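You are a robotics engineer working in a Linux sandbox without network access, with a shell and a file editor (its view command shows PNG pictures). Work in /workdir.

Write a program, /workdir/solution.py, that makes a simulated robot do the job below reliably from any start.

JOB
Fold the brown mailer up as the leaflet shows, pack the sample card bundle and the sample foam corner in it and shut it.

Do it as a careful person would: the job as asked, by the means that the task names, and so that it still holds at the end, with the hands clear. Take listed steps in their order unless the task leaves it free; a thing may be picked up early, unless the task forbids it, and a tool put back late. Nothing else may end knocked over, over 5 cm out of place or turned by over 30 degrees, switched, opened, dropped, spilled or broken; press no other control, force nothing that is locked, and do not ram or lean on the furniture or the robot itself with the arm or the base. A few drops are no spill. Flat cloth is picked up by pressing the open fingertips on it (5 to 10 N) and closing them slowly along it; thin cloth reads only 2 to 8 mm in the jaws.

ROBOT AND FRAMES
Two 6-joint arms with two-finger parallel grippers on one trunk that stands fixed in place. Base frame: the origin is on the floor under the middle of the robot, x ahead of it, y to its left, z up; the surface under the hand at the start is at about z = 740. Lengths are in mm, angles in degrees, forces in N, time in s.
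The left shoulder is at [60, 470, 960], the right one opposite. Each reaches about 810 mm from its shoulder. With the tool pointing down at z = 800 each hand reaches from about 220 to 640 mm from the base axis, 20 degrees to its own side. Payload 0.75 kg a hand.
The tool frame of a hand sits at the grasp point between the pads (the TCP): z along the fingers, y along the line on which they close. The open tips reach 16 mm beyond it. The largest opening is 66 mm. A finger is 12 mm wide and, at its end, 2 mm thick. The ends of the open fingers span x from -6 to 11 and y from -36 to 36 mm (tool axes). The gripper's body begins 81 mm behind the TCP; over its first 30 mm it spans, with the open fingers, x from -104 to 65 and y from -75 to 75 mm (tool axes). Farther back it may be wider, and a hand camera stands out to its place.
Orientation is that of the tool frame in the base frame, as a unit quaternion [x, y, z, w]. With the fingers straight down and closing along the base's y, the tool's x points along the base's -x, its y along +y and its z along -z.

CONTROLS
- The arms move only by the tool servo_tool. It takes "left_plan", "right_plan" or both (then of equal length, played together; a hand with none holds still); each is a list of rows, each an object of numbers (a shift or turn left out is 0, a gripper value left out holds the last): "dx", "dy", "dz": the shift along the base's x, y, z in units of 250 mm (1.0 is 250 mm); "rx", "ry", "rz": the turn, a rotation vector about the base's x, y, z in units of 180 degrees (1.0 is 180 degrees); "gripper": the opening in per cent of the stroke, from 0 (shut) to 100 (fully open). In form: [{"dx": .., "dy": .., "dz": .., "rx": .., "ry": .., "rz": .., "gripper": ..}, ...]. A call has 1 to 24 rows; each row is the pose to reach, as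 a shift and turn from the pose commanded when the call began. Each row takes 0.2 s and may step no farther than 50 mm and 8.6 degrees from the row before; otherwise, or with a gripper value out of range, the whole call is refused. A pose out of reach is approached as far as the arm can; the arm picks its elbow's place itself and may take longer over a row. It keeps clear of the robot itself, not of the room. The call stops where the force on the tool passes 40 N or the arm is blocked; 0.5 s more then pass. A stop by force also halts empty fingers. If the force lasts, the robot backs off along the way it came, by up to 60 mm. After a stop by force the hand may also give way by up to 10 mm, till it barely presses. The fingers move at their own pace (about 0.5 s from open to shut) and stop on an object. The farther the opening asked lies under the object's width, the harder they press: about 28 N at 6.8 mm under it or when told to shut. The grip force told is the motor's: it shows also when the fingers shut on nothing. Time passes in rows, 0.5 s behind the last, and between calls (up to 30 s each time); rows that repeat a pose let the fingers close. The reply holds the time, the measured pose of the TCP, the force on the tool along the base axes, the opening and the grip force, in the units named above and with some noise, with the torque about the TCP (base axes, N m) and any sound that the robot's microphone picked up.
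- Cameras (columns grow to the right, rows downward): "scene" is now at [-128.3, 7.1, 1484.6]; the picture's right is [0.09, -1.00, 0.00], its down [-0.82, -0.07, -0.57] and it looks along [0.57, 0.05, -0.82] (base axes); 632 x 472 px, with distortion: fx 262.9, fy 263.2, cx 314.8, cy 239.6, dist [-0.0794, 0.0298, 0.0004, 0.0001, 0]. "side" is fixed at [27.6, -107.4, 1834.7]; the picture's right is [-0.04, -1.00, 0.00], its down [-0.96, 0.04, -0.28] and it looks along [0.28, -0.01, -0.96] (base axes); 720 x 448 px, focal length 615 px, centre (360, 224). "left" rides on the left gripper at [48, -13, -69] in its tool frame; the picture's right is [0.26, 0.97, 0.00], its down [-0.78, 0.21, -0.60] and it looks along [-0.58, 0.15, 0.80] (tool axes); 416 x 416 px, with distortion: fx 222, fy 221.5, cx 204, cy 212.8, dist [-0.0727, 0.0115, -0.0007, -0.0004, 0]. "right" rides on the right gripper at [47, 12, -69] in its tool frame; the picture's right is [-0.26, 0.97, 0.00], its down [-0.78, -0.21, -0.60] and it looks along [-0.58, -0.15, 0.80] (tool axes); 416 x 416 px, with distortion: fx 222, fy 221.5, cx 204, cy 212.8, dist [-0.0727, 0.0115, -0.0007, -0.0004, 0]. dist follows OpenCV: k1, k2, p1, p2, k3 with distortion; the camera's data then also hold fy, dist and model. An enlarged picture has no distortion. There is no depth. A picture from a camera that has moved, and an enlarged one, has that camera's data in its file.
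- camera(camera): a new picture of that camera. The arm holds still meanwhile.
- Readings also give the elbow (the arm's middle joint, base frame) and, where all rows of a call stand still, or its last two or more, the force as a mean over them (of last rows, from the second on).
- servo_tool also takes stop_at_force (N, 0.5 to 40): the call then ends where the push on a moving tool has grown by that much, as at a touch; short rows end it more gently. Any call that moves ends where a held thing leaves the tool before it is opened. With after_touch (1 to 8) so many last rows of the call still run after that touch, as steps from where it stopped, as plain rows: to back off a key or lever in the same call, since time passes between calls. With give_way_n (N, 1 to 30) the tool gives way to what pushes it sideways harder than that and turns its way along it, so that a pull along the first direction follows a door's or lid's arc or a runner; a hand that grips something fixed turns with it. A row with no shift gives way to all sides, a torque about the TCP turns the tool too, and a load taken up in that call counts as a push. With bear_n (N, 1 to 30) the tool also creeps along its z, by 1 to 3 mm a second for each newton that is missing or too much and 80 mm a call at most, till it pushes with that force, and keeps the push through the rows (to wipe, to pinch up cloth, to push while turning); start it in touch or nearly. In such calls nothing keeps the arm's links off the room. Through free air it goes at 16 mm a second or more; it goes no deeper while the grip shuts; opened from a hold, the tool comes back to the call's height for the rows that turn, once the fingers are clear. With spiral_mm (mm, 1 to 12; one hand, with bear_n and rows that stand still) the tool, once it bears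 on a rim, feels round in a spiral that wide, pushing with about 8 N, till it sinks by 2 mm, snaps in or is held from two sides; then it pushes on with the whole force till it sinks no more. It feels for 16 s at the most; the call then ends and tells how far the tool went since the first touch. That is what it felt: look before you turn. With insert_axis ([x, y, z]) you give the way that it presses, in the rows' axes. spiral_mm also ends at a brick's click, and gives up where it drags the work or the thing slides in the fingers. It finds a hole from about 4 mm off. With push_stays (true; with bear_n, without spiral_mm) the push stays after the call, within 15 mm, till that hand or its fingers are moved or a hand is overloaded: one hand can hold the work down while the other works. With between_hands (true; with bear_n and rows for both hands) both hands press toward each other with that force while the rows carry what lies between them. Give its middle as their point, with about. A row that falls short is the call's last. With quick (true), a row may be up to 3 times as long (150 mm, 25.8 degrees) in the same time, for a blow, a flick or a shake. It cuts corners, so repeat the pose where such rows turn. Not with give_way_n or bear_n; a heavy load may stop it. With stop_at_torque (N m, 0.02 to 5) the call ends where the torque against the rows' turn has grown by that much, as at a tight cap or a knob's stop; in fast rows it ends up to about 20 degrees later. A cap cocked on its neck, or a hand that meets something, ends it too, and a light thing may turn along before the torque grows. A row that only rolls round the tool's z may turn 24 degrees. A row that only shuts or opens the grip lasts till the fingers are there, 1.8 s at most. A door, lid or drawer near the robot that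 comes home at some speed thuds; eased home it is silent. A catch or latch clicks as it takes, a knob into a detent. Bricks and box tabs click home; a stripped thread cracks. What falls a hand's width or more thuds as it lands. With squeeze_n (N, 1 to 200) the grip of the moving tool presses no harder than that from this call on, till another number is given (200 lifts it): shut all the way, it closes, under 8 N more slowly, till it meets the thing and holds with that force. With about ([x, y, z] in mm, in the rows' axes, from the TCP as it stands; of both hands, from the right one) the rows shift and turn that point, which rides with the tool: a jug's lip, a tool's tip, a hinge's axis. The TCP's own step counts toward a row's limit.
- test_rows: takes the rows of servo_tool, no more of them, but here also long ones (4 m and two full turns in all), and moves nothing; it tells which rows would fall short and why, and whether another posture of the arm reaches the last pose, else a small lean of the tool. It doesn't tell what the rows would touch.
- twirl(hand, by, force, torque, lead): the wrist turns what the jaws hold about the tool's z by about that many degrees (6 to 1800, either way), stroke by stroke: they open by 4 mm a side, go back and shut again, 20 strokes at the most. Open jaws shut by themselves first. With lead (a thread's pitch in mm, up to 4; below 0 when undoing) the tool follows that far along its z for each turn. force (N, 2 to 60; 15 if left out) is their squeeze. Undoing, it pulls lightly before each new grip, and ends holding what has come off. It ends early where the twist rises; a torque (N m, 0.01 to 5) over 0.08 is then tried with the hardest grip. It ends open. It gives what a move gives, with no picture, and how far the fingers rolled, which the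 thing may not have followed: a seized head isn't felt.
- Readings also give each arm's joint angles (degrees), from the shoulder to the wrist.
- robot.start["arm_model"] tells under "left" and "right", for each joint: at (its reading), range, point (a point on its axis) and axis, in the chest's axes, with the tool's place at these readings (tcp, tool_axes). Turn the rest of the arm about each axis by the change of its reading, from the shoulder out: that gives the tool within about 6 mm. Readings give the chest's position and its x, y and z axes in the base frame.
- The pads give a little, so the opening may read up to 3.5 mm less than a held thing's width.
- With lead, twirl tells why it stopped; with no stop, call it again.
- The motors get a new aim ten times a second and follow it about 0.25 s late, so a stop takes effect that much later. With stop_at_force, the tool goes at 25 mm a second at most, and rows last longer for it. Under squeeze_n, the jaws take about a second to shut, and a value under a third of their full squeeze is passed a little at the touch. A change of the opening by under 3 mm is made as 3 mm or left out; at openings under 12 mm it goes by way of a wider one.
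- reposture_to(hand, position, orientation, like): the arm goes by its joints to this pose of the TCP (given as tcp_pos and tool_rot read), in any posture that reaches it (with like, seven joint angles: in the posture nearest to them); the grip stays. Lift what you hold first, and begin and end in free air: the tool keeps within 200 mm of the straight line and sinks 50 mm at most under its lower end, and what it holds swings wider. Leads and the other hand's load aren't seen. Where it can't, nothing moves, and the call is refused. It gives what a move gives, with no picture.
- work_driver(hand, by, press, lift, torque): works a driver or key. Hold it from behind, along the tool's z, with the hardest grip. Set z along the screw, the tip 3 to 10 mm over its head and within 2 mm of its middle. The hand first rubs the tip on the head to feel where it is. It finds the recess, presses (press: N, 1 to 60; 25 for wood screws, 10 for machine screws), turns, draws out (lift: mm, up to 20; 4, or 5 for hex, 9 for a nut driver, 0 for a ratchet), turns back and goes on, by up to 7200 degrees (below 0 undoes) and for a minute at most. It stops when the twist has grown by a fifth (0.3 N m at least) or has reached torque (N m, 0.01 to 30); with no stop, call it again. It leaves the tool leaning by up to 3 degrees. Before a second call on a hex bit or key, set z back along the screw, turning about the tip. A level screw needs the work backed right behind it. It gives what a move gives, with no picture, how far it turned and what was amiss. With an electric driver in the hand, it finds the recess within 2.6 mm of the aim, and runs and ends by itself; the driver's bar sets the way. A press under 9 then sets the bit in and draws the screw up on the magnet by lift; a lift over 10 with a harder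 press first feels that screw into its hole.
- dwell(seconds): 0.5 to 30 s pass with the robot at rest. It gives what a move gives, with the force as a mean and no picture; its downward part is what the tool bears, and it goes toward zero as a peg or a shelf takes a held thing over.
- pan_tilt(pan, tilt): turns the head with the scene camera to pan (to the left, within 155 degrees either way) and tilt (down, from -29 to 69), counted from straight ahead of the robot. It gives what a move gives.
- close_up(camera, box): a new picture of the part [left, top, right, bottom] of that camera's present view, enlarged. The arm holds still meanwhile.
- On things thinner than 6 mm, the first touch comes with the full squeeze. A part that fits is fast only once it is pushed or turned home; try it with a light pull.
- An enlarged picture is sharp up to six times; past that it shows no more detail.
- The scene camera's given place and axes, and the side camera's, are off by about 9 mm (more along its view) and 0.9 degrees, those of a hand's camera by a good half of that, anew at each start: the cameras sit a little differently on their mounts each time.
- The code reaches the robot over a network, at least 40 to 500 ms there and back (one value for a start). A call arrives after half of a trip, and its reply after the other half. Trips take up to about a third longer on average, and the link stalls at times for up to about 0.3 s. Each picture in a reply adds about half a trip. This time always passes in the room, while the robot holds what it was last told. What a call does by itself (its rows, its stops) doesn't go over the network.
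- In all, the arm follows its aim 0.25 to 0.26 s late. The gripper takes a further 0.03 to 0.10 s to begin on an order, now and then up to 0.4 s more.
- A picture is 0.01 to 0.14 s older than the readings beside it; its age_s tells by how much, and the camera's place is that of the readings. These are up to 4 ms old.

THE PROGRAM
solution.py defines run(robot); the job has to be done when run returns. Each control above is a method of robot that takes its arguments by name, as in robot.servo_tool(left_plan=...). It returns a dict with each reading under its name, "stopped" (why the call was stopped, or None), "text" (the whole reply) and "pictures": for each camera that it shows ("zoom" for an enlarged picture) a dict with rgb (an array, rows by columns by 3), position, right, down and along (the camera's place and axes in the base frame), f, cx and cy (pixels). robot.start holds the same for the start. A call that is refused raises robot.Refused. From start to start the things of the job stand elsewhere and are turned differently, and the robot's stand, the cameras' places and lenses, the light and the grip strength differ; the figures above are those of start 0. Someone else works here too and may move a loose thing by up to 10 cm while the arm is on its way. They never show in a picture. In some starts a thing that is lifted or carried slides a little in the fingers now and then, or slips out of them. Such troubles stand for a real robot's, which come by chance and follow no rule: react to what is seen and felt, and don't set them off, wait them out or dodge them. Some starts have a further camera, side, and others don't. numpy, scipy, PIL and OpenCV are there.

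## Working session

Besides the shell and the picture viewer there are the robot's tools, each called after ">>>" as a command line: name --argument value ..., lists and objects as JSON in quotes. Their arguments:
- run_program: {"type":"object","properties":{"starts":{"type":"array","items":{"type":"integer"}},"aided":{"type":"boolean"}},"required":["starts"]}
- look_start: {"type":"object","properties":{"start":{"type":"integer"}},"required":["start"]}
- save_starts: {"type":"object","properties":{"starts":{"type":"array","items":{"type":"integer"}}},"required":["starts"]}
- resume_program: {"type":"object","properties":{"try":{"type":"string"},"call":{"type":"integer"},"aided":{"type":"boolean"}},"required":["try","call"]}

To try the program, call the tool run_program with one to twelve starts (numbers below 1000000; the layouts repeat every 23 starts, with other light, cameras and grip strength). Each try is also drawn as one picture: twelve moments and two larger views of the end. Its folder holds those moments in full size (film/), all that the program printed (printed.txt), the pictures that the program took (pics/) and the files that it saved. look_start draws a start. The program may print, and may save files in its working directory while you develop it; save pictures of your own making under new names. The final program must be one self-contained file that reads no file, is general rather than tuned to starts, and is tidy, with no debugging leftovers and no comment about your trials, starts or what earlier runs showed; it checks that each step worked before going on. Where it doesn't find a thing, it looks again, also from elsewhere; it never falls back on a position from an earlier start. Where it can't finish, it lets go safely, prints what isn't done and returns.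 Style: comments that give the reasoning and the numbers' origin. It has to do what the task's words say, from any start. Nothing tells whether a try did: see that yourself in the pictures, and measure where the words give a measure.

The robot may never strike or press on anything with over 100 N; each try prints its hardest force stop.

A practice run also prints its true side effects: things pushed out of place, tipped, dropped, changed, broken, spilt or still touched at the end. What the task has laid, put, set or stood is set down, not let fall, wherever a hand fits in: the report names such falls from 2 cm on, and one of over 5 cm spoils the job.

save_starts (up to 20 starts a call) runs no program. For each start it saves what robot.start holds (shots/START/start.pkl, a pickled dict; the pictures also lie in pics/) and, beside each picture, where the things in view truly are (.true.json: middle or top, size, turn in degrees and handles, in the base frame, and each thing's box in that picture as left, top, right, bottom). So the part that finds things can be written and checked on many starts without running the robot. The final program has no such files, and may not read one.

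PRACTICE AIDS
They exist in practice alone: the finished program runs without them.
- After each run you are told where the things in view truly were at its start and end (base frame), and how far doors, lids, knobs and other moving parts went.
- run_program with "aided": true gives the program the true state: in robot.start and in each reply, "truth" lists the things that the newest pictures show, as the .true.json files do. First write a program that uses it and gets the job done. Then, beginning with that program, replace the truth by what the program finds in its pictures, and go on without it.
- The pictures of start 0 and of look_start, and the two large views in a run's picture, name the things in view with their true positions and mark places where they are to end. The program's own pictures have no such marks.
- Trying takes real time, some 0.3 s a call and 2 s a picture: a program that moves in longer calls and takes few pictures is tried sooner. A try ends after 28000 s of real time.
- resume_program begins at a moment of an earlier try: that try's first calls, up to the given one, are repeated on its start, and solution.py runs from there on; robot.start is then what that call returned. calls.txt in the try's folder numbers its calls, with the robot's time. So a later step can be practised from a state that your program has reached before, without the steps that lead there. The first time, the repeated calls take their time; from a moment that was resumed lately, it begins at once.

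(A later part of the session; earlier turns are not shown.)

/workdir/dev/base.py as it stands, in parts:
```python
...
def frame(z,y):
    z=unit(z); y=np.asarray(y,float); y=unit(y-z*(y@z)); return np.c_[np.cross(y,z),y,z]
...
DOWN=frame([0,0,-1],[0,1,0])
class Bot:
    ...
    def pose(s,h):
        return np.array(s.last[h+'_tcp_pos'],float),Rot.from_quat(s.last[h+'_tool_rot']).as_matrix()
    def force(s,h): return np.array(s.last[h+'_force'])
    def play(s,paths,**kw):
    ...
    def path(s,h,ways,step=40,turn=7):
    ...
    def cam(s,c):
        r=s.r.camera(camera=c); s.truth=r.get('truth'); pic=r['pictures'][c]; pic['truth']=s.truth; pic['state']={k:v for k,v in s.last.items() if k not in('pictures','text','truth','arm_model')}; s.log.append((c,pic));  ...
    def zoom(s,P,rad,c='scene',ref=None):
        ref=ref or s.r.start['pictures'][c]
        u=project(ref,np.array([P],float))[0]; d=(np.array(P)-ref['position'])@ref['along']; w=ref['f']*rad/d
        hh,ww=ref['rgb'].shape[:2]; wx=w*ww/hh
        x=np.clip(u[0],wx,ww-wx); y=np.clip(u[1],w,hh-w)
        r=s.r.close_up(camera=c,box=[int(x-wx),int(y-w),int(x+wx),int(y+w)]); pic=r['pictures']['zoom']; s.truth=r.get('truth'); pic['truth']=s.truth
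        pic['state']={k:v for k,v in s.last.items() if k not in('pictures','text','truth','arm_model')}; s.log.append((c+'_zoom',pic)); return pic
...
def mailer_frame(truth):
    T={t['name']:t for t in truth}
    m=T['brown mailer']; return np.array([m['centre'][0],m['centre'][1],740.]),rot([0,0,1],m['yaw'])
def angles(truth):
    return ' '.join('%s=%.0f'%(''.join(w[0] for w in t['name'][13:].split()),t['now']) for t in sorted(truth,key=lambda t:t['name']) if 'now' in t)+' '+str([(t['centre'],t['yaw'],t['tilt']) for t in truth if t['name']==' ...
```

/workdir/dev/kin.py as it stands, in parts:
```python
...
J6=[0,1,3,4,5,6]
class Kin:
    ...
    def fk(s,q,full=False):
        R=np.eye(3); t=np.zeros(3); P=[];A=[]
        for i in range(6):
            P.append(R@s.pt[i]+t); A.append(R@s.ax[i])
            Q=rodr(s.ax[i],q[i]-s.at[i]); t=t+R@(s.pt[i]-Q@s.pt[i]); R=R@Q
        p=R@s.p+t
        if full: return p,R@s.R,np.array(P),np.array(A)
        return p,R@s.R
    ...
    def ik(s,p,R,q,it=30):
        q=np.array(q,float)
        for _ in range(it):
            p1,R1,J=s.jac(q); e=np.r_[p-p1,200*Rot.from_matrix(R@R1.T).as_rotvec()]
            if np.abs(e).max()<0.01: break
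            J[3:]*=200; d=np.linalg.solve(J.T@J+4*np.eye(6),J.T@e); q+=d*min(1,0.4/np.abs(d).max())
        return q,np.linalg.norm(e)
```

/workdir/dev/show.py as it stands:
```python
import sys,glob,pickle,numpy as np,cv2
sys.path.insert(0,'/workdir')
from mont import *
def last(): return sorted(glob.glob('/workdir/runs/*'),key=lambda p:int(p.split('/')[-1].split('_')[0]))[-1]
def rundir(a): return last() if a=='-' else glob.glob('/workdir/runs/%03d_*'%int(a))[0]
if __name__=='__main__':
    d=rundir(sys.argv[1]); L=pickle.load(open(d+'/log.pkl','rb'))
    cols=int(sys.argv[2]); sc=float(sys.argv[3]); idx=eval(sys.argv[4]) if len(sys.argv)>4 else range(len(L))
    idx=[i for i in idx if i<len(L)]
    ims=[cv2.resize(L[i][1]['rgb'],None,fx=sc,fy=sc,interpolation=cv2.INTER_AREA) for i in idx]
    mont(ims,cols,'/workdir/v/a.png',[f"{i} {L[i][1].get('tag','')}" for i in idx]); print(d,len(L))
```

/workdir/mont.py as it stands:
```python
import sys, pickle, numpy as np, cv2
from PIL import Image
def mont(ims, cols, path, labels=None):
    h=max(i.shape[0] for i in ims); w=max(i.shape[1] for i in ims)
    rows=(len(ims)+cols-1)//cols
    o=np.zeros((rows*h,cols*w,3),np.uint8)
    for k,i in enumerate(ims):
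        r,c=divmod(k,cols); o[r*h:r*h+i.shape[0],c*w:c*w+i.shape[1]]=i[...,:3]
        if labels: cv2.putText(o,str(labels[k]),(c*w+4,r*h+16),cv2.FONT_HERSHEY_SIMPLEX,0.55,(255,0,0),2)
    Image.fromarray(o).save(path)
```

```bash
cd /workdir; cat > dev/an1.py <<'E'
import sys; sys.path.insert(0,'/workdir/dev')
from base import *
from kin import *
from show import *
am,ch,rec=pickle.load(open(rundir(sys.argv[1])+'/rec.pkl','rb'))
np.set_printoptions(precision=2)
for h in H:
    K=Kin(am[h],np.array(ch))
    qc=np.degrees([r[h][0] for r in rec]); qm=np.array([r[h][1] for r in rec])[:,J6]
    e=np.array([np.r_[K.fk(np.radians(q))[0]-r[h][2][0],np.degrees(Rot.from_matrix(K.fk(np.radians(q))[1]@r[h][2][1].T).as_rotvec())] for q,r in zip(qm,rec)])
    print(h,'fk err',e.mean(0),e.std(0))
    d=np.diff(qc,axis=0); err=(qm-qc)[1:]; dm=np.diff(qm,axis=0)
    for j in range(6):
        u=(d[:,j]>1.2); v=d[:,j]<-1.2
        print(j,'up %.2f %.2f'%(err[u,j].mean(),err[u,j].std()),'down %.2f %.2f'%(err[v,j].mean(),err[v,j].std()))
    if h=='left':
        for i in range(14): print(d[i],err[i],rec[i+1][h][3])
E
python3 dev/an1.py -
```

```text
left fk err [-0.05 -0.1   0.19 -0.   -0.01  0.  ] [0.23 0.23 0.2  0.06 0.06 0.06]
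0 up -0.42 0.11 down 0.33 0.06
1 up 0.16 0.10 down 1.22 0.12
2 up 0.04 0.22 down 0.97 0.18
3 up -0.23 0.15 down 0.18 0.15
4 up -0.19 0.20 down 0.22 0.16
5 up -0.36 0.22 down 0.29 0.15
[0. 0. 0. 0. 0. 0.] [-0.33  1.27  0.66  0.12 -0.15 -0.26] [0.5 0.4 0. ]
[ 0.54 -0.7   0.34 -1.3   1.45  0.17] [-0.37  1.47  0.31  0.32 -0.2  -0.23] [ 1.2  0.4 -0.5]
[-0.67  1.38  5.39 16.73 -3.5  -4.36] [ 0.3   0.39 -0.38 -0.4   0.4   0.23] [ 0.2 -1.1  1.1]
[-0.02  0.58  0.65 -0.57  0.29 -0.71] [ 0.22  0.3   0.17  0.16 -0.09  0.04] [-0.4 -0.5  0.6]
[ -3.17   2.11  -1.91 -11.29   2.77  -8.76] [ 0.38  0.19  0.98  0.26 -0.46  0.2 ] [-1.3  0.2 -0.1]
[-0.14 -0.45 -0.61  0.32 -0.81  0.69] [ 0.43  0.75  0.89 -0.16 -0.05 -0.09] [-2.1  0.4 -1.6]
[ 2.28  1.18 -1.11  2.65 -3.3  14.3 ] [-0.35  0.26  0.8  -0.01  0.14 -0.48] [-1.7  0.9 -0.2]
[-0.13  0.35  0.32  1.73 -1.54  0.92] [-0.13  0.41  0.49 -0.24  0.48 -0.3 ] [-1.3 -0.1  0.5]
[ -1.62  -0.24   2.02   4.63  -0.7  -13.12] [ 0.3   0.65 -0.04 -0.27  0.18  0.42] [ 1.3  0.1 -0.4]
[-0.69  0.35  0.17 -1.89  0.88 -1.94] [ 0.29  0.31  0.19  0.22 -0.09  0.16] [ 0.9 -0.8  1.2]
[ 1.86 -3.6   0.29 -2.28 -4.41  2.08] [-0.38  1.31  0.1   0.39  0.22 -0.53] [ 1.6 -0.3 -0.1]
[0. 0. 0. 0. 0. 0.] [-0.18  1.21  0.2   0.19  0.22 -0.13] [ 1.7 -0.4 -0.7]
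[ 0.46  0.09 -0.32 -0.35  1.27  0.51] [-0.34  1.12  0.52 -0.16  0.15 -0.13] [ 0.4 -0.2 -0.3]
[-0.09  2.79 -5.22  4.52  1.23  8.9 ] [-0.25  0.13  1.04 -0.27 -0.08 -0.44] [-2.2  0.4 -0.9]
right fk err [-0.13 -0.05  0.08 -0.   -0.   -0.01] [0.23 0.22 0.31 0.06 0.06 0.07]
0 up -0.28 0.06 down 0.36 0.09
1 up 0.43 0.13 down 1.81 0.14
2 up 0.02 0.14 down 1.00 0.22
3 up -0.22 0.12 down 0.10 0.15
4 up -0.10 0.20 down 0.15 0.14
5 up -0.30 0.18 down 0.31 0.15
```

```bash
cd /workdir; cat > dev/ctl.py <<'E'
from base import *
from kin import *
TIP=np.array([2.5,0,15.])
FRIC=np.radians([0.34,0.6,0.48,0.18,0.17,0.31])
def gravity(K,q):
    p,R,P,A=K.fk(q,True)
    cm=[(0.8,1,0.3*P[1]+0.7*P[2]),(0.55,2,0.4*P[2]+0.6*P[3]),(0.4,3,0.4*P[3]+0.6*P[4]),(0.85,5,p-110*R[:,2])]
    t=np.zeros(6)
    for m,k,c in cm:
        for j in range(k+1): t[j]+=A[j]@np.cross(c-P[j],[0,0,-9.81*m])/1000
    return t
class Arm:
    def __init__(s,h,start):
        s.h=h; s.K=Kin(start['arm_model'][h],np.array(start['chest position']))
        s.q=np.radians(np.array(start[h+'_joint angles'])[J6]); s.qd=s.q.copy(); s.qc=s.q.copy(); s.s=np.zeros(6)
        s.th=np.c_[np.zeros(6),np.radians([0,0.12,0.15,0,0,0]),FRIC]
        s.P=np.array([np.diag(np.radians([0.3,0.1,0.1])**2) for _ in range(6)])
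        s.g=66
    def ff(s,q,sg):
        return s.th[:,0]+s.th[:,1]*gravity(s.K,q)-s.th[:,2]*sg
    def learn(s):
        g=gravity(s.K,s.q); e=s.q-s.qc
        for j in range(6):
            s.P[j][0,0]+=np.radians(0.03)**2
            x=np.array([1,g[j],-s.s[j]]); k=s.P[j]@x/(x@s.P[j]@x+np.radians(0.13)**2)
            s.th[j]+=k*(e[j]-x@s.th[j]); s.P[j]-=np.outer(k,x@s.P[j])
class Ctl(Bot):
    def __init__(s,robot):
        Bot.__init__(s,robot); s.A={h:Arm(h,robot.start) for h in H}; s.rec=[]
        s.des={h:s.pose(h) for h in H}; s.O=np.array([0,0,740.]); s.M=np.eye(3); s.off={h:np.zeros(3) for h in H}
    def read(s):
        for h in H:
            a=s.A[h]; q=np.radians(np.array(s.last[h+'_joint angles'])[J6]); a.q=q
    def home(s,h,p,R):
        s.last=s.r.reposture_to(hand=h,position=list(map(float,p)),orientation=list(Rot.from_matrix(R).as_quat()))
        a=s.A[h]; q0=a.q; s.read(); s.cmd[h]=(np.array(p,float),R); s.des[h]=s.cmd[h]
        a.qc=a.K.ik(p,R,a.q)[0]; a.qd=a.q.copy(); a.s=np.clip((a.q-q0)/np.radians(1),-1,1); a.learn()
    def go(s,left=None,right=None,step=30,turn=6,free=True,**kw):
        paths={}; keep=s.cmd; s.cmd=s.des
        want={h:s.path(h,w,step,turn) for h,w in (('left',left),('right',right)) if w}; s.cmd=keep
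        for h,path in want.items():
            a=s.A[h]; out=[]; q=a.qd; sg=a.s.copy()
            for p,R,g in path:
                qn,e=a.K.ik(p,R,q)
                if e>1 or (qn<a.K.lim[:,0]).any() or (qn>a.K.lim[:,1]).any(): print('IK?',h,p,e,np.degrees(qn))
                sg=np.clip(sg+(qn-q)/np.radians(0.08),-1,1); q=qn
                a.qc=q-a.ff(q,sg); out.append((*a.K.fk(a.qc),g))
            a.qd=q; a.s=sg; s.des[h]=path[-1][:2]
            fine=[]; p0,R0=s.cmd[h]
            for p,R,g in out:
                v=Rot.from_matrix(R@R0.T).as_rotvec(); n=int(max(1,np.ceil(np.linalg.norm(p-p0)/49),np.ceil(np.degrees(np.linalg.norm(v))/8.5)))
                fine+=[(p0+(p-p0)*i/n,Rot.from_rotvec(v*i/n).as_matrix()@R0,g) for i in range(1,n+1)]; p0,R0=p,R
            paths[h]=fine
        ok=s.play(paths,**kw); s.read()
        for h in want:
            a=s.A[h]
            if not ok: a.qc=a.K.ik(*s.cmd[h],a.q)[0]; a.qd=a.q.copy(); s.des[h]=s.pose(h)
            elif free: a.learn(); s.rec.append((h,a.qc.copy(),a.q.copy(),a.s.copy(),gravity(a.K,a.q),a.qd.copy()))
        return ok
    def W(s,h,p,R,g=None,tip=TIP): return (s.O+s.M@(np.array(p,float)+s.off[h])-s.M@R@tip, s.M@R,g)
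    def mv(s,left=None,right=None,tip=TIP,**kw):
        return s.go(**{h:[s.W(h,*w,tip=tip) for w in ws] for h,ws in (('left',left),('right',right)) if ws},**kw)
    def tip(s,h,tip=TIP): p,R=s.pose(h); return (p+R@tip-s.O)@s.M-s.off[h]
    def dtip(s,h,tip=TIP): p,R=s.des[h]; return (p+R@tip-s.O)@s.M-s.off[h]
    def rep(s,h,tag='',tip=TIP): print(tag,h[0],s.dtip(h,tip),'err',s.tip(h,tip)-s.dtip(h,tip),'F',s.force(h)@s.M)
    def touch(s,h,x,y,R,z0=14,f=5,tip=TIP,g=None):
        s.mv(**{h:[([x,y,z0+15],R,g)]},tip=tip); s.mv(**{h:[([x,y,z0],R)]},tip=tip); f0=s.force(h)[2]
        for z in np.arange(z0-3,-25,-3):
            s.mv(**{h:[([x,y,z],R)]},free=False,tip=tip)
            if s.force(h)[2]-f0>f: break
        return s.tip(h,tip)[2]
    def look(s,tag,P=(0,0,20),rad=200,c='scene'):
        p=s.zoom(s.O+s.M@np.array(P,float),rad,c); p['tag']=tag; print(tag,angles(s.truth)); return p
    def save(s): Bot.save(s); pickle.dump(s.rec,open('rec.pkl','wb'))
E
cat > solution.py <<'E'
import sys; sys.path.insert(0,'/workdir/dev')
from ctl import *
def run(robot):
    b=Ctl(robot)
    b.home('left',[330,350,1000],DOWN); b.home('right',[330,-250,1000],DOWN)
    b.zoom([380,130,740],260)
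    b.O,b.M=mailer_frame(b.truth)
    RL=frame([0.35,0,-1],[0,-1,0])
    RR=frame([-1,0,-1.1],[1,0,0])
    if RR[1,0]>0: RR=RR@np.diag([-1,-1,1])
    b.mv(left=[([-20,0,80],RL,0)],right=[([160,-80,80],RR,0)]); b.rep('left'); b.rep('right')
    print(b.touch('left',-20,0,RL,f=12)); b.rep('left')
    z0=b.touch('right',160,-80,RR); b.rep('right',z0)
    def look(tag): b.look(tag,[110,-70,20],70)
    z=z0-1
    for x in (150,145,142,139):
        b.mv(right=[([x,-80,z],RR)],free=False); b.rep('right')
    look('in')
    for a,r in ((8,49),(16,47),(25,44),(35,40),(50,35),(70,35),(90,35),(110,35)):
        a=np.radians(a); b.mv(right=[([90+r*np.cos(a),-80,z0+r*np.sin(a)],RR)],step=5,free=False); b.rep('right'); look('a%.0f'%np.degrees(a))
    b.mv(right=[([170,-80,60],RR)]); look('away')
    robot.dwell(seconds=10); look('10s')
    b.save()
E
sed -i "s/^def angles(truth):/def angles(truth):\n    truth=[t for t in truth or [] if abs(t.get('now',9))>1.5]/" dev/base.py
```

```text
(no output)
```

>>> run_program --starts '[12]' --aided true

```text
start 12: the program ran to its end; ended at 56 s after 42 calls; force stops 0; side effects: sample box is still touched; picture: runs/008_start12/film.png
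truly, at the start (base frame, mm): brown mailer middle [387.0, 130.0, 741.0], turned -88.0 degrees; sample card bundle middle [391.0, 453.0, 748.0], turned 55.0 degrees; brown mailer inside top [391.0, 130.0, 743.0], turned -88.0 degrees; sample foam corner middle [531.0, -172.0, 748.0], turned 33.0 degrees; brown mailer right wall top middle [391.0, -30.0, 741.0], turned to 0.0 degrees (shut 90.0, open 0.0); brown mailer right inner wall middle [392.0, -64.0, 741.0], turned to 0.0 degrees (shut 90.0, open 0.0); brown mailer right outer wall middle [391.0, 5.0, 741.0], turned to -0.0 degrees (shut 90.0, open 0.0); brown mailer right front ear middle [304.0, 13.0, 741.0], turned to -0.0 degrees (shut 90.0, open 0.0); brown mailer right back ear middle [477.0, 18.0, 741.0], turned to 0.0 degrees (shut 90.0, open 0.0); brown mailer front wall middle [300.0, 128.0, 741.0], turned to 0.0 degrees (shut 90.0, open 0.0); brown mailer back wall middle [475.0, 132.0, 741.0], turned to -0.0 degrees (shut 90.0, open 0.0); brown mailer left wall top middle [383.0, 290.0, 741.0], turned to 0.0 degrees (shut 90.0, open 0.0); brown mailer left outer wall middle [384.0, 255.0, 741.0], turned to -0.0 degrees (shut 90.0, open 0.0); brown mailer left inner wall middle [382.0, 324.0, 741.0], turned to 0.0 degrees (shut 90.0, open 0.0); brown mailer left front ear middle [298.0, 243.0, 741.0], turned to -0.0 degrees (shut 90.0, open 0.0); brown mailer right lid wing middle [565.0, 30.0, 741.0], turned to 0.0 degrees (shut 90.0, open 0.0)
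truly, at the end (base frame, mm): brown mailer middle [393.0, 127.0, 741.0], turned -89.0 degrees; sample card bundle middle [391.0, 453.0, 748.0], turned 55.0 degrees; brown mailer inside top [397.0, 127.0, 743.0], turned -89.0 degrees; sample foam corner middle [531.0, -172.0, 748.0], turned 33.0 degrees; brown mailer right front ear middle [308.0, 11.0, 742.0], turned to -0.0 degrees (shut 90.0, open 0.0); brown mailer front wall middle [305.0, 126.0, 742.0], turned to 0.0 degrees (shut 90.0, open 0.0); brown mailer back wall middle [481.0, 129.0, 741.0], turned to 0.0 degrees (shut 90.0, open 0.0); brown mailer left outer wall middle [391.0, 252.0, 742.0], turned to 0.0 degrees (shut 90.0, open 0.0); brown mailer right inner wall middle [396.0, -67.0, 742.0], turned to -0.0 degrees (shut 90.0, open 0.0); brown mailer right wall top middle [396.0, -33.0, 742.0], turned to 0.0 degrees (shut 90.0, open 0.0); brown mailer right outer wall middle [395.0, 2.0, 742.0], turned to 0.0 degrees (shut 90.0, open 0.0); brown mailer left front ear middle [305.0, 241.0, 742.0], turned to 0.0 degrees (shut 90.0, open 0.0); brown mailer left back ear middle [478.0, 243.0, 742.0], turned to 0.0 degrees (shut 90.0, open 0.0); brown mailer left wall top middle [390.0, 287.0, 742.0], turned to -0.0 degrees (shut 90.0, open 0.0); brown mailer left inner wall middle [390.0, 321.0, 742.0], turned to -0.0 degrees (shut 90.0, open 0.0); brown mailer right back ear middle [482.0, 14.0, 742.0], turned to 0.0 degrees (shut 90.0, open 0.0)
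truly, parts that move: brown mailer right wall top turns from 90 (shut) to 0 (open) degrees: 0 at the start, 0 to 0 on the way, 0 at the end; brown mailer right inner wall turns from 90 (shut) to 0 (open) degrees: 0 at the start, 0 to 0 on the way, -0 at the end; brown mailer right outer wall turns from 90 (shut) to 0 (open) degrees: -0 at the start, -0 to -0 on the way, 0 at the end; brown mailer right front ear turns from 90 (shut) to 0 (open) degrees: -0 at the start, -0 to -0 on the way, -0 at the end; brown mailer right back ear turns from 90 (shut) to 0 (open) degrees: 0 at the start, 0 to 0 on the way, 0 at the end; brown mailer front wall turns from 90 (shut) to 0 (open) degrees: 0 at the start, 0 to 0 on the way, 0 at the end; brown mailer back wall turns from 90 (shut) to 0 (open) degrees: -0 at the start, -0 to -0 on the way, 0 at the end; brown mailer left wall top turns from 90 (shut) to 0 (open) degrees: 0 at the start, 0 to 0 on the way, -0 at the end
 l [-20.  -0.  80.] err [ 0.5 -1.1 -0.1] F [-1.9 -2.  -0.5]
 r [160. -80.  80.] err [-1.4  1.4  1.1] F [ 1.8 -0.8  1.6]
5.810543535050783
 l [-20.  -0.  -1.] err [2.  1.1 6.8] F [-5.  -6.4 16.6]
5.274611387559958 r [160. -80.   2.] err [-0.8 -1.3  3.3] F [ 7.8 -3.1 10.6]
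 r [150.  -80.    4.3] err [6.3 0.9 0.9] F [ 7.7 -4.5  9.6]
 r [145.  -80.    4.3] err [7.  3.2 0.7] F [10.5 -3.8 11.8]
 r [142.  -80.    4.3] err [7.2 4.5 0.7] F [10.3 -3.5 11. ]
 r [139.  -80.    4.3] err [8.  7.3 0.7] F [ 6.9 -0.9  8.2]
in  [([392.0, 127.0, 741.0], -89.0, 0)]
 r [138.5 -80.   12.1] err [ 8.2  3.  -6.9] F [ 1.4  1.8 -1.6]
a8  [([393.0, 127.0, 741.0], -89.0, 0)]
 r [135.2 -80.   18.2] err [ 5.7 -0.4 -5.1] F [-0.7  0.7 -1.9]
a16  [([393.0, 127.0, 741.0], -89.0, 0)]
 r [129.9 -80.   23.9] err [ 5.8 -1.  -5.1] F [-0.8  0.3 -1.6]
a25  [([393.0, 127.0, 741.0], -89.0, 0)]
 r [122.8 -80.   28.2] err [ 5.6 -0.6 -5. ] F [ 0.3  0.5 -1. ]
a35  [([393.0, 127.0, 741.0], -89.0, 0)]
 r [112.5 -80.   32.1] err [ 6.1 -1.3 -4.7] F [ 1.6 -0.6  0.9]
a50  [([393.0, 127.0, 741.0], -89.0, 0)]
 r [102.  -80.   38.2] err [ 5.  -1.9 -4.7] F [ 2.1 -1.3  1.3]
a70  [([393.0, 127.0, 741.0], -89.0, 0)]
 r [ 90.  -80.   40.3] err [ 5.8 -0.6 -4.9] F [ 2.2 -1.8  1.1]
a90  [([393.0, 127.0, 741.0], -89.0, 0)]
 r [ 78.  -80.   38.2] err [ 5.5 -1.2 -5.8] F [ 1.3 -0.9  0.3]
a110  [([393.0, 127.0, 741.0], -89.0, 0)]
away  [([393.0, 127.0, 741.0], -89.0, 0)]
10s  [([393.0, 127.0, 741.0], -89.0, 0)]
```

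```bash
cd /workdir; python3 dev/show.py - 4 0.5 "range(1,13)"
```

```text
/workdir/runs/008_start12 12
```

View /workdir/v/a.png

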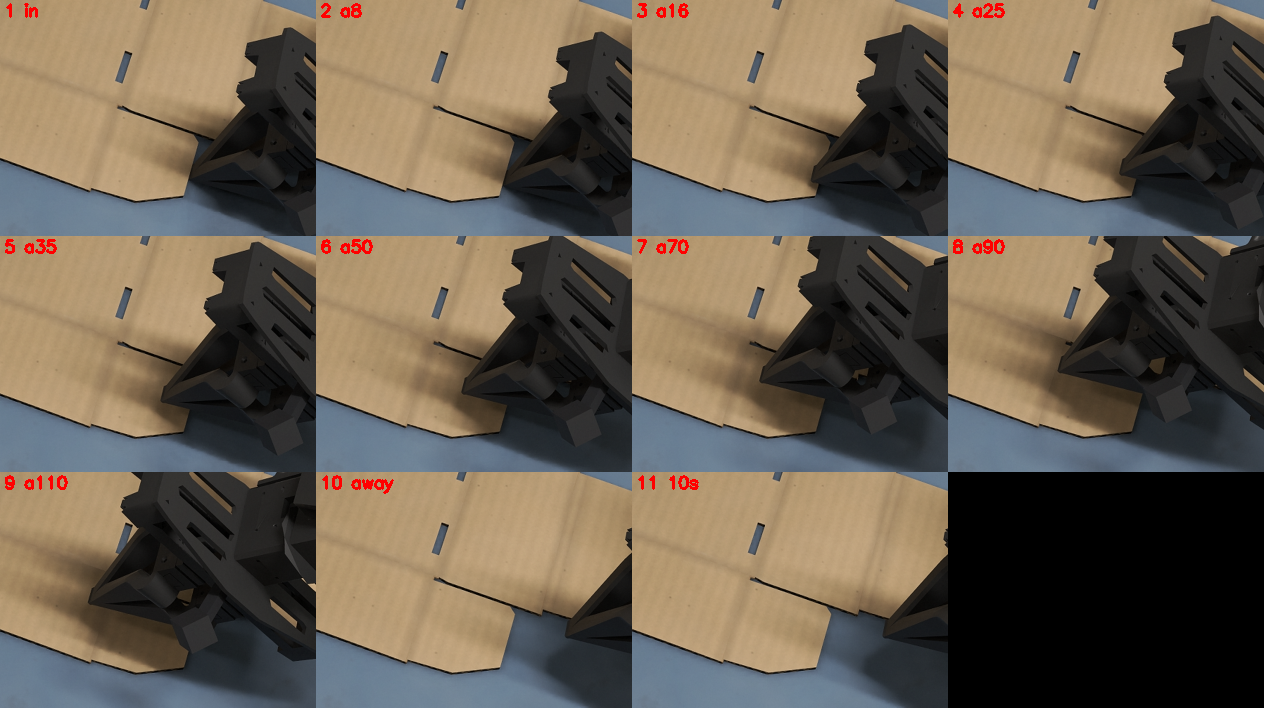

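```bash
cd /workdir; python3 - <<'E'
import re
s=open('dev/ctl.py').read()
s=s.replace("""            elif free: a.learn(); s.rec.append((h,a.qc.copy(),a.q.copy(),a.s.copy(),gravity(a.K,a.q),a.qd.copy()))
""","""            elif free: a.learn()
            s.rec.append(dict(h=h,qc=a.qc.copy(),q=a.q.copy(),s=a.s.copy(),g=gravity(a.K,a.q),qd=a.qd.copy(),free=free,F=s.force(h),T=s.last[h+'_wrist_torque'],text=s.last['text'],J=a.K.jac(a.q)[2],t=s.last['time']))
""")
open('dev/ctl.py','w').write(s)
E
cat > solution.py <<'E'
import sys; sys.path.insert(0,'/workdir/dev')
from ctl import *
def run(robot):
    b=Ctl(robot)
    b.home('left',[330,450,1000],DOWN); b.home('right',[330,-250,1000],DOWN)
    b.O,b.M=np.array([387.,130,740]),rot([0,0,1],-88)
    RR=frame([-1,0,-1.1],[1,0,0])
    if RR[1,0]>0: RR=RR@np.diag([-1,-1,1])
    b.mv(right=[([200,-120,80],RR,0)])
    for x,z,fr in [(200,40,1),(200,20,1),(200,12,1),(200,9,0),(200,6,0),(200,3,0),(200,0,0),(200,-3,0),(200,0,0),(200,3,0),(200,6,0),(200,9,0),(200,12,0),(200,20,0),(200,30,0),(200,20,0),(200,12,0),(200,6,0),(200,4,0),(195,4,0),(190,4,0),(185,4,0),(180,4,0),(180,12,0),(180,20,0),(180,30,0),(200,30,0),(200,20,0)]:
        b.mv(right=[([x,-120,z],RR)],free=fr); b.rep('right')
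    b.save()
E
```

```text
(no output)
```

>>> run_program --starts '[12]'

```text
start 12: the program ran to its end; ended at 36 s after 31 calls; force stops 0; side effects: none; picture: runs/009_start12/film.png
truly, at the start (base frame, mm): brown mailer middle [387.0, 130.0, 741.0], turned -88.0 degrees; sample card bundle middle [391.0, 453.0, 748.0], turned 55.0 degrees; brown mailer inside top [391.0, 130.0, 743.0], turned -88.0 degrees; sample foam corner middle [531.0, -172.0, 748.0], turned 33.0 degrees; brown mailer right wall top middle [391.0, -30.0, 741.0], turned to 0.0 degrees (shut 90.0, open 0.0); brown mailer right inner wall middle [392.0, -64.0, 741.0], turned to 0.0 degrees (shut 90.0, open 0.0); brown mailer right outer wall middle [391.0, 5.0, 741.0], turned to -0.0 degrees (shut 90.0, open 0.0); brown mailer right front ear middle [304.0, 13.0, 741.0], turned to -0.0 degrees (shut 90.0, open 0.0); brown mailer right back ear middle [477.0, 18.0, 741.0], turned to 0.0 degrees (shut 90.0, open 0.0); brown mailer front wall middle [300.0, 128.0, 741.0], turned to 0.0 degrees (shut 90.0, open 0.0); brown mailer back wall middle [475.0, 132.0, 741.0], turned to -0.0 degrees (shut 90.0, open 0.0); brown mailer left wall top middle [383.0, 290.0, 741.0], turned to 0.0 degrees (shut 90.0, open 0.0); brown mailer left outer wall middle [384.0, 255.0, 741.0], turned to -0.0 degrees (shut 90.0, open 0.0); brown mailer left inner wall middle [382.0, 324.0, 741.0], turned to 0.0 degrees (shut 90.0, open 0.0); brown mailer left front ear middle [298.0, 243.0, 741.0], turned to -0.0 degrees (shut 90.0, open 0.0); brown mailer right lid wing middle [565.0, 30.0, 741.0], turned to 0.0 degrees (shut 90.0, open 0.0)
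truly, at the end (base frame, mm): brown mailer middle [387.0, 130.0, 741.0], turned -88.0 degrees; sample card bundle middle [391.0, 453.0, 748.0], turned 55.0 degrees; brown mailer inside top [391.0, 130.0, 743.0], turned -88.0 degrees; sample foam corner middle [531.0, -172.0, 748.0], turned 33.0 degrees; brown mailer right front ear middle [304.0, 13.0, 741.0], turned to -0.0 degrees (shut 90.0, open 0.0); brown mailer right inner wall middle [392.0, -64.0, 741.0], turned to 0.0 degrees (shut 90.0, open 0.0); brown mailer right wall top middle [391.0, -30.0, 741.0], turned to 0.0 degrees (shut 90.0, open 0.0); brown mailer right outer wall middle [391.0, 5.0, 741.0], turned to -0.0 degrees (shut 90.0, open 0.0); brown mailer front wall middle [300.0, 128.0, 741.0], turned to 0.0 degrees (shut 90.0, open 0.0); brown mailer right back ear middle [477.0, 18.0, 741.0], turned to 0.0 degrees (shut 90.0, open 0.0); brown mailer left inner wall middle [382.0, 324.0, 741.0], turned to 0.0 degrees (shut 90.0, open 0.0); brown mailer back wall middle [475.0, 132.0, 741.0], turned to -0.0 degrees (shut 90.0, open 0.0); brown mailer left wall top middle [383.0, 290.0, 741.0], turned to 0.0 degrees (shut 90.0, open 0.0); brown mailer right lid wing middle [565.0, 30.0, 741.0], turned to 0.0 degrees (shut 90.0, open 0.0); brown mailer left outer wall middle [384.0, 255.0, 741.0], turned to -0.0 degrees (shut 90.0, open 0.0); brown mailer left front ear middle [298.0, 243.0, 741.0], turned to -0.0 degrees (shut 90.0, open 0.0)
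truly, parts that move: brown mailer right wall top turns from 90 (shut) to 0 (open) degrees: 0 at the start, 0 to 0 on the way, 0 at the end; brown mailer right inner wall turns from 90 (shut) to 0 (open) degrees: 0 at the start, 0 to 0 on the way, 0 at the end; brown mailer right outer wall turns from 90 (shut) to 0 (open) degrees: -0 at the start, -0 to -0 on the way, -0 at the end; brown mailer right front ear turns from 90 (shut) to 0 (open) degrees: -0 at the start, -0 to -0 on the way, -0 at the end; brown mailer right back ear turns from 90 (shut) to 0 (open) degrees: 0 at the start, 0 to 0 on the way, 0 at the end; brown mailer front wall turns from 90 (shut) to 0 (open) degrees: 0 at the start, 0 to 0 on the way, 0 at the end; brown mailer back wall turns from 90 (shut) to 0 (open) degrees: -0 at the start, -0 to -0 on the way, -0 at the end; brown mailer left wall top turns from 90 (shut) to 0 (open) degrees: 0 at the start, 0 to 0 on the way, 0 at the end
 r [ 200. -120.   40.] err [-0.2  0.2 -0.8] F [ 0.9 -0.6  1.1]
 r [ 200. -120.   20.] err [-0.6 -0.5  1.3] F [1.  0.2 1.7]
 r [ 200. -120.   12.] err [-0.8 -0.7 -0.4] F [ 2.  -1.1  0.8]
 r [ 200. -120.    9.] err [-1.1 -0.4 -0.7] F [ 1.  -1.5  1.4]
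 r [ 200. -120.    6.] err [-1.1 -0.1  0.3] F [ 1.  -0.8  1.3]
 r [ 200. -120.    3.] err [-1.5  0.1  2. ] F [ 4.1 -1.5  6.5]
 r [ 200. -120.    0.] err [-2.1  0.5  4.9] F [ 9.9 -3.4 12.5]
 r [ 200. -120.   -3.] err [-2.6  0.6  7.8] F [17.5 -6.9 24.6]
 r [ 200. -120.    0.] err [-2.5  0.3  4.9] F [-0.3 -1.2  3.6]
 r [ 200. -120.    3.] err [-2.4  0.2  2. ] F [-2.8  1.   0.3]
 r [ 200. -120.    6.] err [-0.  -1.  -0.9] F [-0.6  1.1 -1.8]
 r [ 200. -120.    9.] err [ 0.3 -0.9 -1.8] F [-2.6  1.4 -1.1]
 r [ 200. -120.   12.] err [ 0.3 -0.7 -2.2] F [-0.6  0.9 -0.6]
 r [ 200. -120.   20.] err [ 0.6 -1.7 -1.4] F [ 0.2  0.8 -2.6]
 r [ 200. -120.   30.] err [ 0.5 -1.2 -2.2] F [-0.5  1.3 -1.9]
 r [ 200. -120.   20.] err [-0.4 -1.3 -1.8] F [1.1 0.3 0.4]
 r [ 200. -120.   12.] err [-0.8 -1.7 -1. ] F [ 1.7 -1.   1.1]
 r [ 200. -120.    6.] err [-1.5 -1.  -0.3] F [ 1.1 -0.3  1. ]
 r [ 200. -120.    4.] err [-2.1 -1.1  1. ] F [ 2.8 -2.   4.9]
 r [ 195. -120.    4.] err [ 2.5 -0.9  1. ] F [12.4 -5.3 15.9]
 r [ 190. -120.    4.] err [4.8 1.2 0.9] F [ 9.6 -4.2 11.6]
 r [ 185. -120.    4.] err [5.1 3.8 1. ] F [10.9 -4.2 13.6]
 r [ 180. -120.    4.] err [6.6 5.2 0.8] F [15.4 -5.4 17.9]
 r [ 180. -120.   12.] err [ 2.4 -1.9 -3.3] F [-0.8  0.3 -1.9]
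 r [ 180. -120.   20.] err [ 0.8 -1.5 -2.4] F [-0.9  0.2 -1. ]
 r [ 180. -120.   30.] err [ 0.6 -1.4 -3.4] F [-1.4  0.8 -1.1]
 r [ 200. -120.   30.] err [-0.6  1.4 -1.2] F [-1.   1.9 -2.1]
 r [ 200. -120.   20.] err [ 0.4  0.2 -1.5] F [ 2.2 -1.1  0.8]
```

```bash
cd /workdir; python3 -c "
import sys; sys.path.insert(0,'dev')
from base import *
from show import *
np.set_printoptions(precision=2)
R=pickle.load(open(last()+'/rec.pkl','rb'))
for r in R:
    tau=r['J'][:3].T@r['F']/1000+r['J'][3:].T@np.array(r['T'])
    print(np.degrees(r['q']-r['qc']),r['s'].round(0).astype(int),tau, [l for l in r['text'].split('\n') if not l.startswith(('left','right','chest','head','time'))])
"
```

```text
[-0.41  0.03  0.3  -0.84  0.07  0.13] [ 1  1  1  1 -1 -1] [-0.27 -0.53 -0.68  0.14 -0.09  0.01] []
[-0.32  0.16  0.63 -1.34 -0.53  1.36] [ 1  1 -1  1  1 -1] [ 0.03 -0.28  0.19 -0.01  0.12  0.03] []
[-0.18 -0.09  0.82 -0.76 -0.49  0.59] [ 1  1 -1  1  1 -1] [-0.3  -0.61 -0.12  0.04  0.02  0.  ] []
[-0.12  0.17  0.69 -0.59 -0.42  0.35] [ 1  1 -1  1  1 -1] [-0.08  0.1   0.75 -0.13 -0.07  0.01] []
[-0.07  0.25  0.67 -0.3  -0.44  0.29] [ 1  1 -1  1  1 -1] [ 0.35 -0.22  0.48 -0.15  0.15 -0.03] []
[-0.07  0.1   0.68 -0.37 -0.47  0.26] [ 1  1 -1  1  1 -1] [ 0.07 -0.3   0.26 -0.03  0.13  0.03] []
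[-0.17 -0.15  0.79 -0.32 -0.31  0.22] [ 1  1 -1  1  1 -1] [-0.32 -1.96  0.33 -0.1   0.4  -0.02] []
[-0.27 -0.5   0.91 -0.66  0.06  0.47] [ 1  1 -1  1  1 -1] [-0.86 -3.32  1.45 -0.27  0.68  0.04] []
[-0.47 -0.86  0.93 -0.88  0.51  0.6 ] [ 1  1 -1  1  1 -1] [-1.18 -6.93  2.16 -0.49  1.64  0.03] []
[-0.17  0.81  0.09 -0.19  0.35  0.42] [ 1 -1  1 -1 -1  1] [ 0.52 -1.49 -0.59  0.09  0.65  0.03] []
[-0.07  1.26 -0.09  0.84  0.25 -0.63] [ 1 -1  1 -1 -1  1] [ 0.24 -0.7  -1.22  0.25  0.33  0.05] []
[-0.07  1.51  0.1   0.69  0.09 -0.89] [ 1 -1  1 -1 -1  1] [-0.32  0.6  -0.04  0.07 -0.28  0.05] []
[-0.07  1.56  0.09  0.56 -0.08 -0.76] [ 1 -1  1 -1 -1  1] [ 0.06 -0.14 -0.99  0.17  0.03 -0.03] []
[-0.07  1.51  0.09  0.54 -0.16 -0.65] [ 1 -1  1 -1 -1  1] [-0.23  0.   -0.36  0.08 -0.11 -0.02] []
[-0.07  1.37  0.25  0.6  -0.04 -0.81] [ 1 -1  1 -1 -1  1] [-0.31  1.01  0.4  -0.08 -0.35 -0.04] []
[-0.07  1.57  0.22  0.73 -0.11 -1.03] [ 1 -1  1 -1 -1  1] [-0.42  0.57 -0.1   0.07 -0.31  0.02] []
[-0.07  0.36  0.83 -0.17 -0.4   0.14] [ 1  1 -1  1  1 -1] [-0.34 -0.04  0.19 -0.03 -0.14 -0.01] []
[-0.07  0.2   0.77 -0.42 -0.31  0.7 ] [ 1  1 -1  1  1 -1] [-0.06 -0.09  0.56 -0.08 -0.01  0.02] []
[-0.07  0.2   0.58 -0.77 -0.37  0.96] [ 1  1 -1  1  1 -1] [-0.12 -0.19  0.25 -0.04  0.    0.01] []
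[-0.07  0.04  0.55 -0.78 -0.26  0.94] [ 1  1 -1  1  1 -1] [ 0.12 -1.39  0.41 -0.12  0.4  -0.01] []
[-0.55 -0.16  1.38  0.64  0.58 -0.8 ] [ 1  1 -1 -1 -1  1] [-0.67 -4.19  2.   -0.42  1.03  0.02] []
[-0.92 -0.35  1.62  0.52  0.57 -1.01] [ 1  1 -1 -1 -1  1] [-0.51 -3.    1.65 -0.31  0.72  0.03] []
[-1.07 -0.26  1.47  1.05  0.35 -1.45] [ 1  1 -1 -1 -1  1] [-0.77 -3.76  1.52 -0.33  0.81 -0.02] []
[-1.32 -0.37  1.64  1.01  0.23 -1.22] [ 1  1 -1 -1 -1  1] [-1.26 -4.72  2.42 -0.51  0.85 -0.02] []
[-0.22  1.55  0.18 -0.38 -0.16  0.31] [ 1 -1  1 -1 -1  1] [ 0.06  0.66  0.08 -0.03 -0.15 -0.03] []
[-0.21  1.65 -0.05 -0.37  0.02  0.03] [ 1 -1  1 -1 -1  1] [ 0.1   0.28 -0.11  0.02 -0.04  0.  ] []
[-0.21  1.88 -0.08 -0.27  0.2  -0.12] [ 1 -1  1 -1 -1  1] [-0.01  0.2  -0.39  0.06 -0.09 -0.01] []
[ 0.21  1.67 -0.08 -0.03 -0.36  0.32] [-1 -1  1  1  1 -1] [-0.49  0.55 -0.35  0.1  -0.36  0.01] []
[ 0.21  0.36  0.73 -0.57 -0.3   0.64] [-1  1 -1  1  1 -1] [-0.14  0.12  0.81 -0.11 -0.09  0.03] []
```

```bash
cd /workdir; cat > solution.py <<'E'
import sys; sys.path.insert(0,'/workdir/dev')
from ctl import *
def run(robot):
    b=Ctl(robot)
    b.home('left',[330,350,1000],DOWN); b.home('right',[330,-250,1000],DOWN)
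    b.zoom([380,130,740],260)
    b.O,b.M=mailer_frame(b.truth)
    RL=frame([0.35,0,-1],[0,-1,0])
    RR=frame([-1,0,-1.1],[1,0,0])
    if RR[1,0]>0: RR=RR@np.diag([-1,-1,1])
    b.mv(left=[([-20,0,80],RL,0)],right=[([160,-80,80],RR,0)])
    b.touch('left',-20,0,RL,f=12); b.rep('left')
    z0=b.touch('right',160,-80,RR); b.rep('right',z0)
    def look(tag): b.look(tag,[110,-70,20],70)
    z=z0+1
    for x in (154,150,147,144,141,138,135):
        b.mv(right=[([x,-80,z],RR)],free=False); b.rep('right')
    for a,r in ((6,45),(12,44),(25,42),(35,40),(50,35),(70,35),(90,35),(110,35)):
        a=np.radians(a); b.mv(right=[([90+r*np.cos(a),-80,z0+r*np.sin(a)],RR)],step=5,free=False); b.rep('right')
        if a>0.4: look('a%.0f'%np.degrees(a))
    b.mv(right=[([170,-80,60],RR)]); look('away')
    robot.dwell(seconds=10); look('10s')
    b.save()
E
```

```text
(no output)
```

>>> run_program --starts '[12]' --aided true

```text
start 12: the program ran to its end; ended at 57 s after 42 calls; force stops 0; side effects: sample box is still touched; picture: runs/010_start12/film.png
truly, at the start (base frame, mm): brown mailer middle [387.0, 130.0, 741.0], turned -88.0 degrees; sample card bundle middle [391.0, 453.0, 748.0], turned 55.0 degrees; brown mailer inside top [391.0, 130.0, 743.0], turned -88.0 degrees; sample foam corner middle [531.0, -172.0, 748.0], turned 33.0 degrees; brown mailer right wall top middle [391.0, -30.0, 741.0], turned to 0.0 degrees (shut 90.0, open 0.0); brown mailer right inner wall middle [392.0, -64.0, 741.0], turned to 0.0 degrees (shut 90.0, open 0.0); brown mailer right outer wall middle [391.0, 5.0, 741.0], turned to -0.0 degrees (shut 90.0, open 0.0); brown mailer right front ear middle [304.0, 13.0, 741.0], turned to -0.0 degrees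 (shut 90.0, open 0.0); brown mailer right back ear middle [477.0, 18.0, 741.0], turned to 0.0 degrees (shut 90.0, open 0.0); brown mailer front wall middle [300.0, 128.0, 741.0], turned to 0.0 degrees (shut 90.0, open 0.0); brown mailer back wall middle [475.0, 132.0, 741.0], turned to -0.0 degrees (shut 90.0, open 0.0); brown mailer left wall top middle [383.0, 290.0, 741.0], turned to 0.0 degrees (shut 90.0, open 0.0); brown mailer left outer wall middle [384.0, 255.0, 741.0], turned to -0.0 degrees (shut 90.0, open 0.0); brown mailer left inner wall middle [382.0, 324.0, 741.0], turned to 0.0 degrees (shut 90.0, open 0.0); brown mailer left front ear middle [298.0, 243.0, 741.0], turned to -0.0 degrees (shut 90.0, open 0.0); brown mailer right lid wing middle [565.0, 30.0, 741.0], turned to 0.0 degrees (shut 90.0, open 0.0)
truly, at the end (base frame, mm): brown mailer middle [393.0, 127.0, 741.0], turned -90.0 degrees; sample card bundle middle [391.0, 453.0, 748.0], turned 55.0 degrees; brown mailer inside top [397.0, 127.0, 743.0], turned -90.0 degrees; sample foam corner middle [531.0, -172.0, 748.0], turned 33.0 degrees; brown mailer front wall middle [306.0, 127.0, 742.0], turned to 0.0 degrees (shut 90.0, open 0.0); brown mailer right front ear middle [306.0, 12.0, 742.0], turned to 0.1 degrees (shut 90.0, open 0.0); brown mailer back wall middle [481.0, 127.0, 741.0], turned to 0.0 degrees (shut 90.0, open 0.0); brown mailer left outer wall middle [394.0, 252.0, 741.0], turned to 0.0 degrees (shut 90.0, open 0.0); brown mailer right inner wall middle [393.0, -67.0, 742.0], turned to -0.0 degrees (shut 90.0, open 0.0); brown mailer right wall top middle [393.0, -33.0, 742.0], turned to -0.0 degrees (shut 90.0, open 0.0); brown mailer right outer wall middle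 [393.0, 2.0, 742.0], turned to 0.1 degrees (shut 90.0, open 0.0); brown mailer left front ear middle [307.0, 242.0, 742.0], turned to 0.0 degrees (shut 90.0, open 0.0); brown mailer left back ear middle [480.0, 241.0, 742.0], turned to 0.0 degrees (shut 90.0, open 0.0); brown mailer left wall top middle [394.0, 287.0, 742.0], turned to 0.0 degrees (shut 90.0, open 0.0); brown mailer left inner wall middle [394.0, 321.0, 742.0], turned to -0.0 degrees (shut 90.0, open 0.0); brown mailer right back ear middle [480.0, 12.0, 742.0], turned to 0.0 degrees (shut 90.0, open 0.0)
truly, parts that move: brown mailer right wall top turns from 90 (shut) to 0 (open) degrees: 0 at the start, 0 to 0 on the way, -0 at the end; brown mailer right inner wall turns from 90 (shut) to 0 (open) degrees: 0 at the start, 0 to 0 on the way, -0 at the end; brown mailer right outer wall turns from 90 (shut) to 0 (open) degrees: -0 at the start, -0 to 0.1 on the way, 0.1 at the end; brown mailer right front ear turns from 90 (shut) to 0 (open) degrees: -0 at the start, -0 to 0.1 on the way, 0.1 at the end; brown mailer right back ear turns from 90 (shut) to 0 (open) degrees: 0 at the start, 0 to 0 on the way, 0 at the end; brown mailer front wall turns from 90 (shut) to 0 (open) degrees: 0 at the start, 0 to 0 on the way, 0 at the end; brown mailer back wall turns from 90 (shut) to 0 (open) degrees: -0 at the start, -0 to -0 on the way, 0 at the end; brown mailer left wall top turns from 90 (shut) to 0 (open) degrees: 0 at the start, 0 to 0 on the way, 0 at the end
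 l [-20.  -0.  -1.] err [4.1 0.7 6.8] F [-6.2 -5.8 16.6]
5.2473568495456675 r [160. -80.   2.] err [-0.7 -0.9  3.2] F [ 7.1 -3.5 10.2]
 r [154.  -80.    6.2] err [ 3.9  0.9 -0.1] F [-0.2  0.2 -0.3]
 r [150.  -80.    6.2] err [ 5.2  1.1 -1.3] F [ 7.8 -2.5  9.1]
 r [147.  -80.    6.2] err [ 6.5  2.2 -1.2] F [ 6.8 -1.4  7.2]
 r [144.  -80.    6.2] err [ 6.8  3.5 -1. ] F [ 8.1 -2.7  7.8]
 r [141.  -80.    6.2] err [ 7.3  6.2 -1.2] F [ 6.4 -0.3  6.5]
 r [138.  -80.    6.2] err [ 9.6  7.4 -1.3] F [ 8.3 -1.6  8.3]
 r [135.  -80.    6.2] err [11.   9.2 -1.3] F [ 8.4 -1.2  8.5]
 r [134.8 -80.   10. ] err [11.2  6.5 -4.9] F [5.8 0.6 2.3]
 r [133.  -80.   14.4] err [12.5  3.2 -9.3] F [ 3.9 -0.5 -2. ]
 r [128.1 -80.   23. ] err [ 4.1 -2.7 -4.7] F [ 0.6  0.6 -1.9]
a25  [([393.0, 127.0, 741.0], -90.0, 0)]
 r [122.8 -80.   28.2] err [ 5.8 -1.3 -5.7] F [ 0.9  0.6 -2. ]
a35  [([393.0, 127.0, 741.0], -90.0, 0)]
 r [112.5 -80.   32.1] err [ 5.5 -0.9 -5.7] F [ 1.7 -1.9  1.2]
a50  [([393.0, 127.0, 741.0], -90.0, 0)]
 r [102.  -80.   38.1] err [ 4.6 -0.5 -4.6] F [ 1.7 -1.3  1. ]
a70  [([393.0, 127.0, 741.0], -90.0, 0)]
 r [ 90.  -80.   40.2] err [ 5.3  0.  -4.9] F [ 2.2 -2.3  0.6]
a90  [([393.0, 127.0, 741.0], -90.0, 0)]
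 r [ 78.  -80.   38.1] err [ 5.9 -0.5 -5.4] F [ 2.2 -1.9  0.1]
a110  [([393.0, 127.0, 741.0], -90.0, 0)]
away  [([393.0, 127.0, 741.0], -90.0, 0)]
10s  [([393.0, 127.0, 741.0], -90.0, 0)]
```

```bash
cd /workdir; python3 dev/show.py - 4 0.5 "range(1,13)"
```

```text
/workdir/runs/010_start12 9
```

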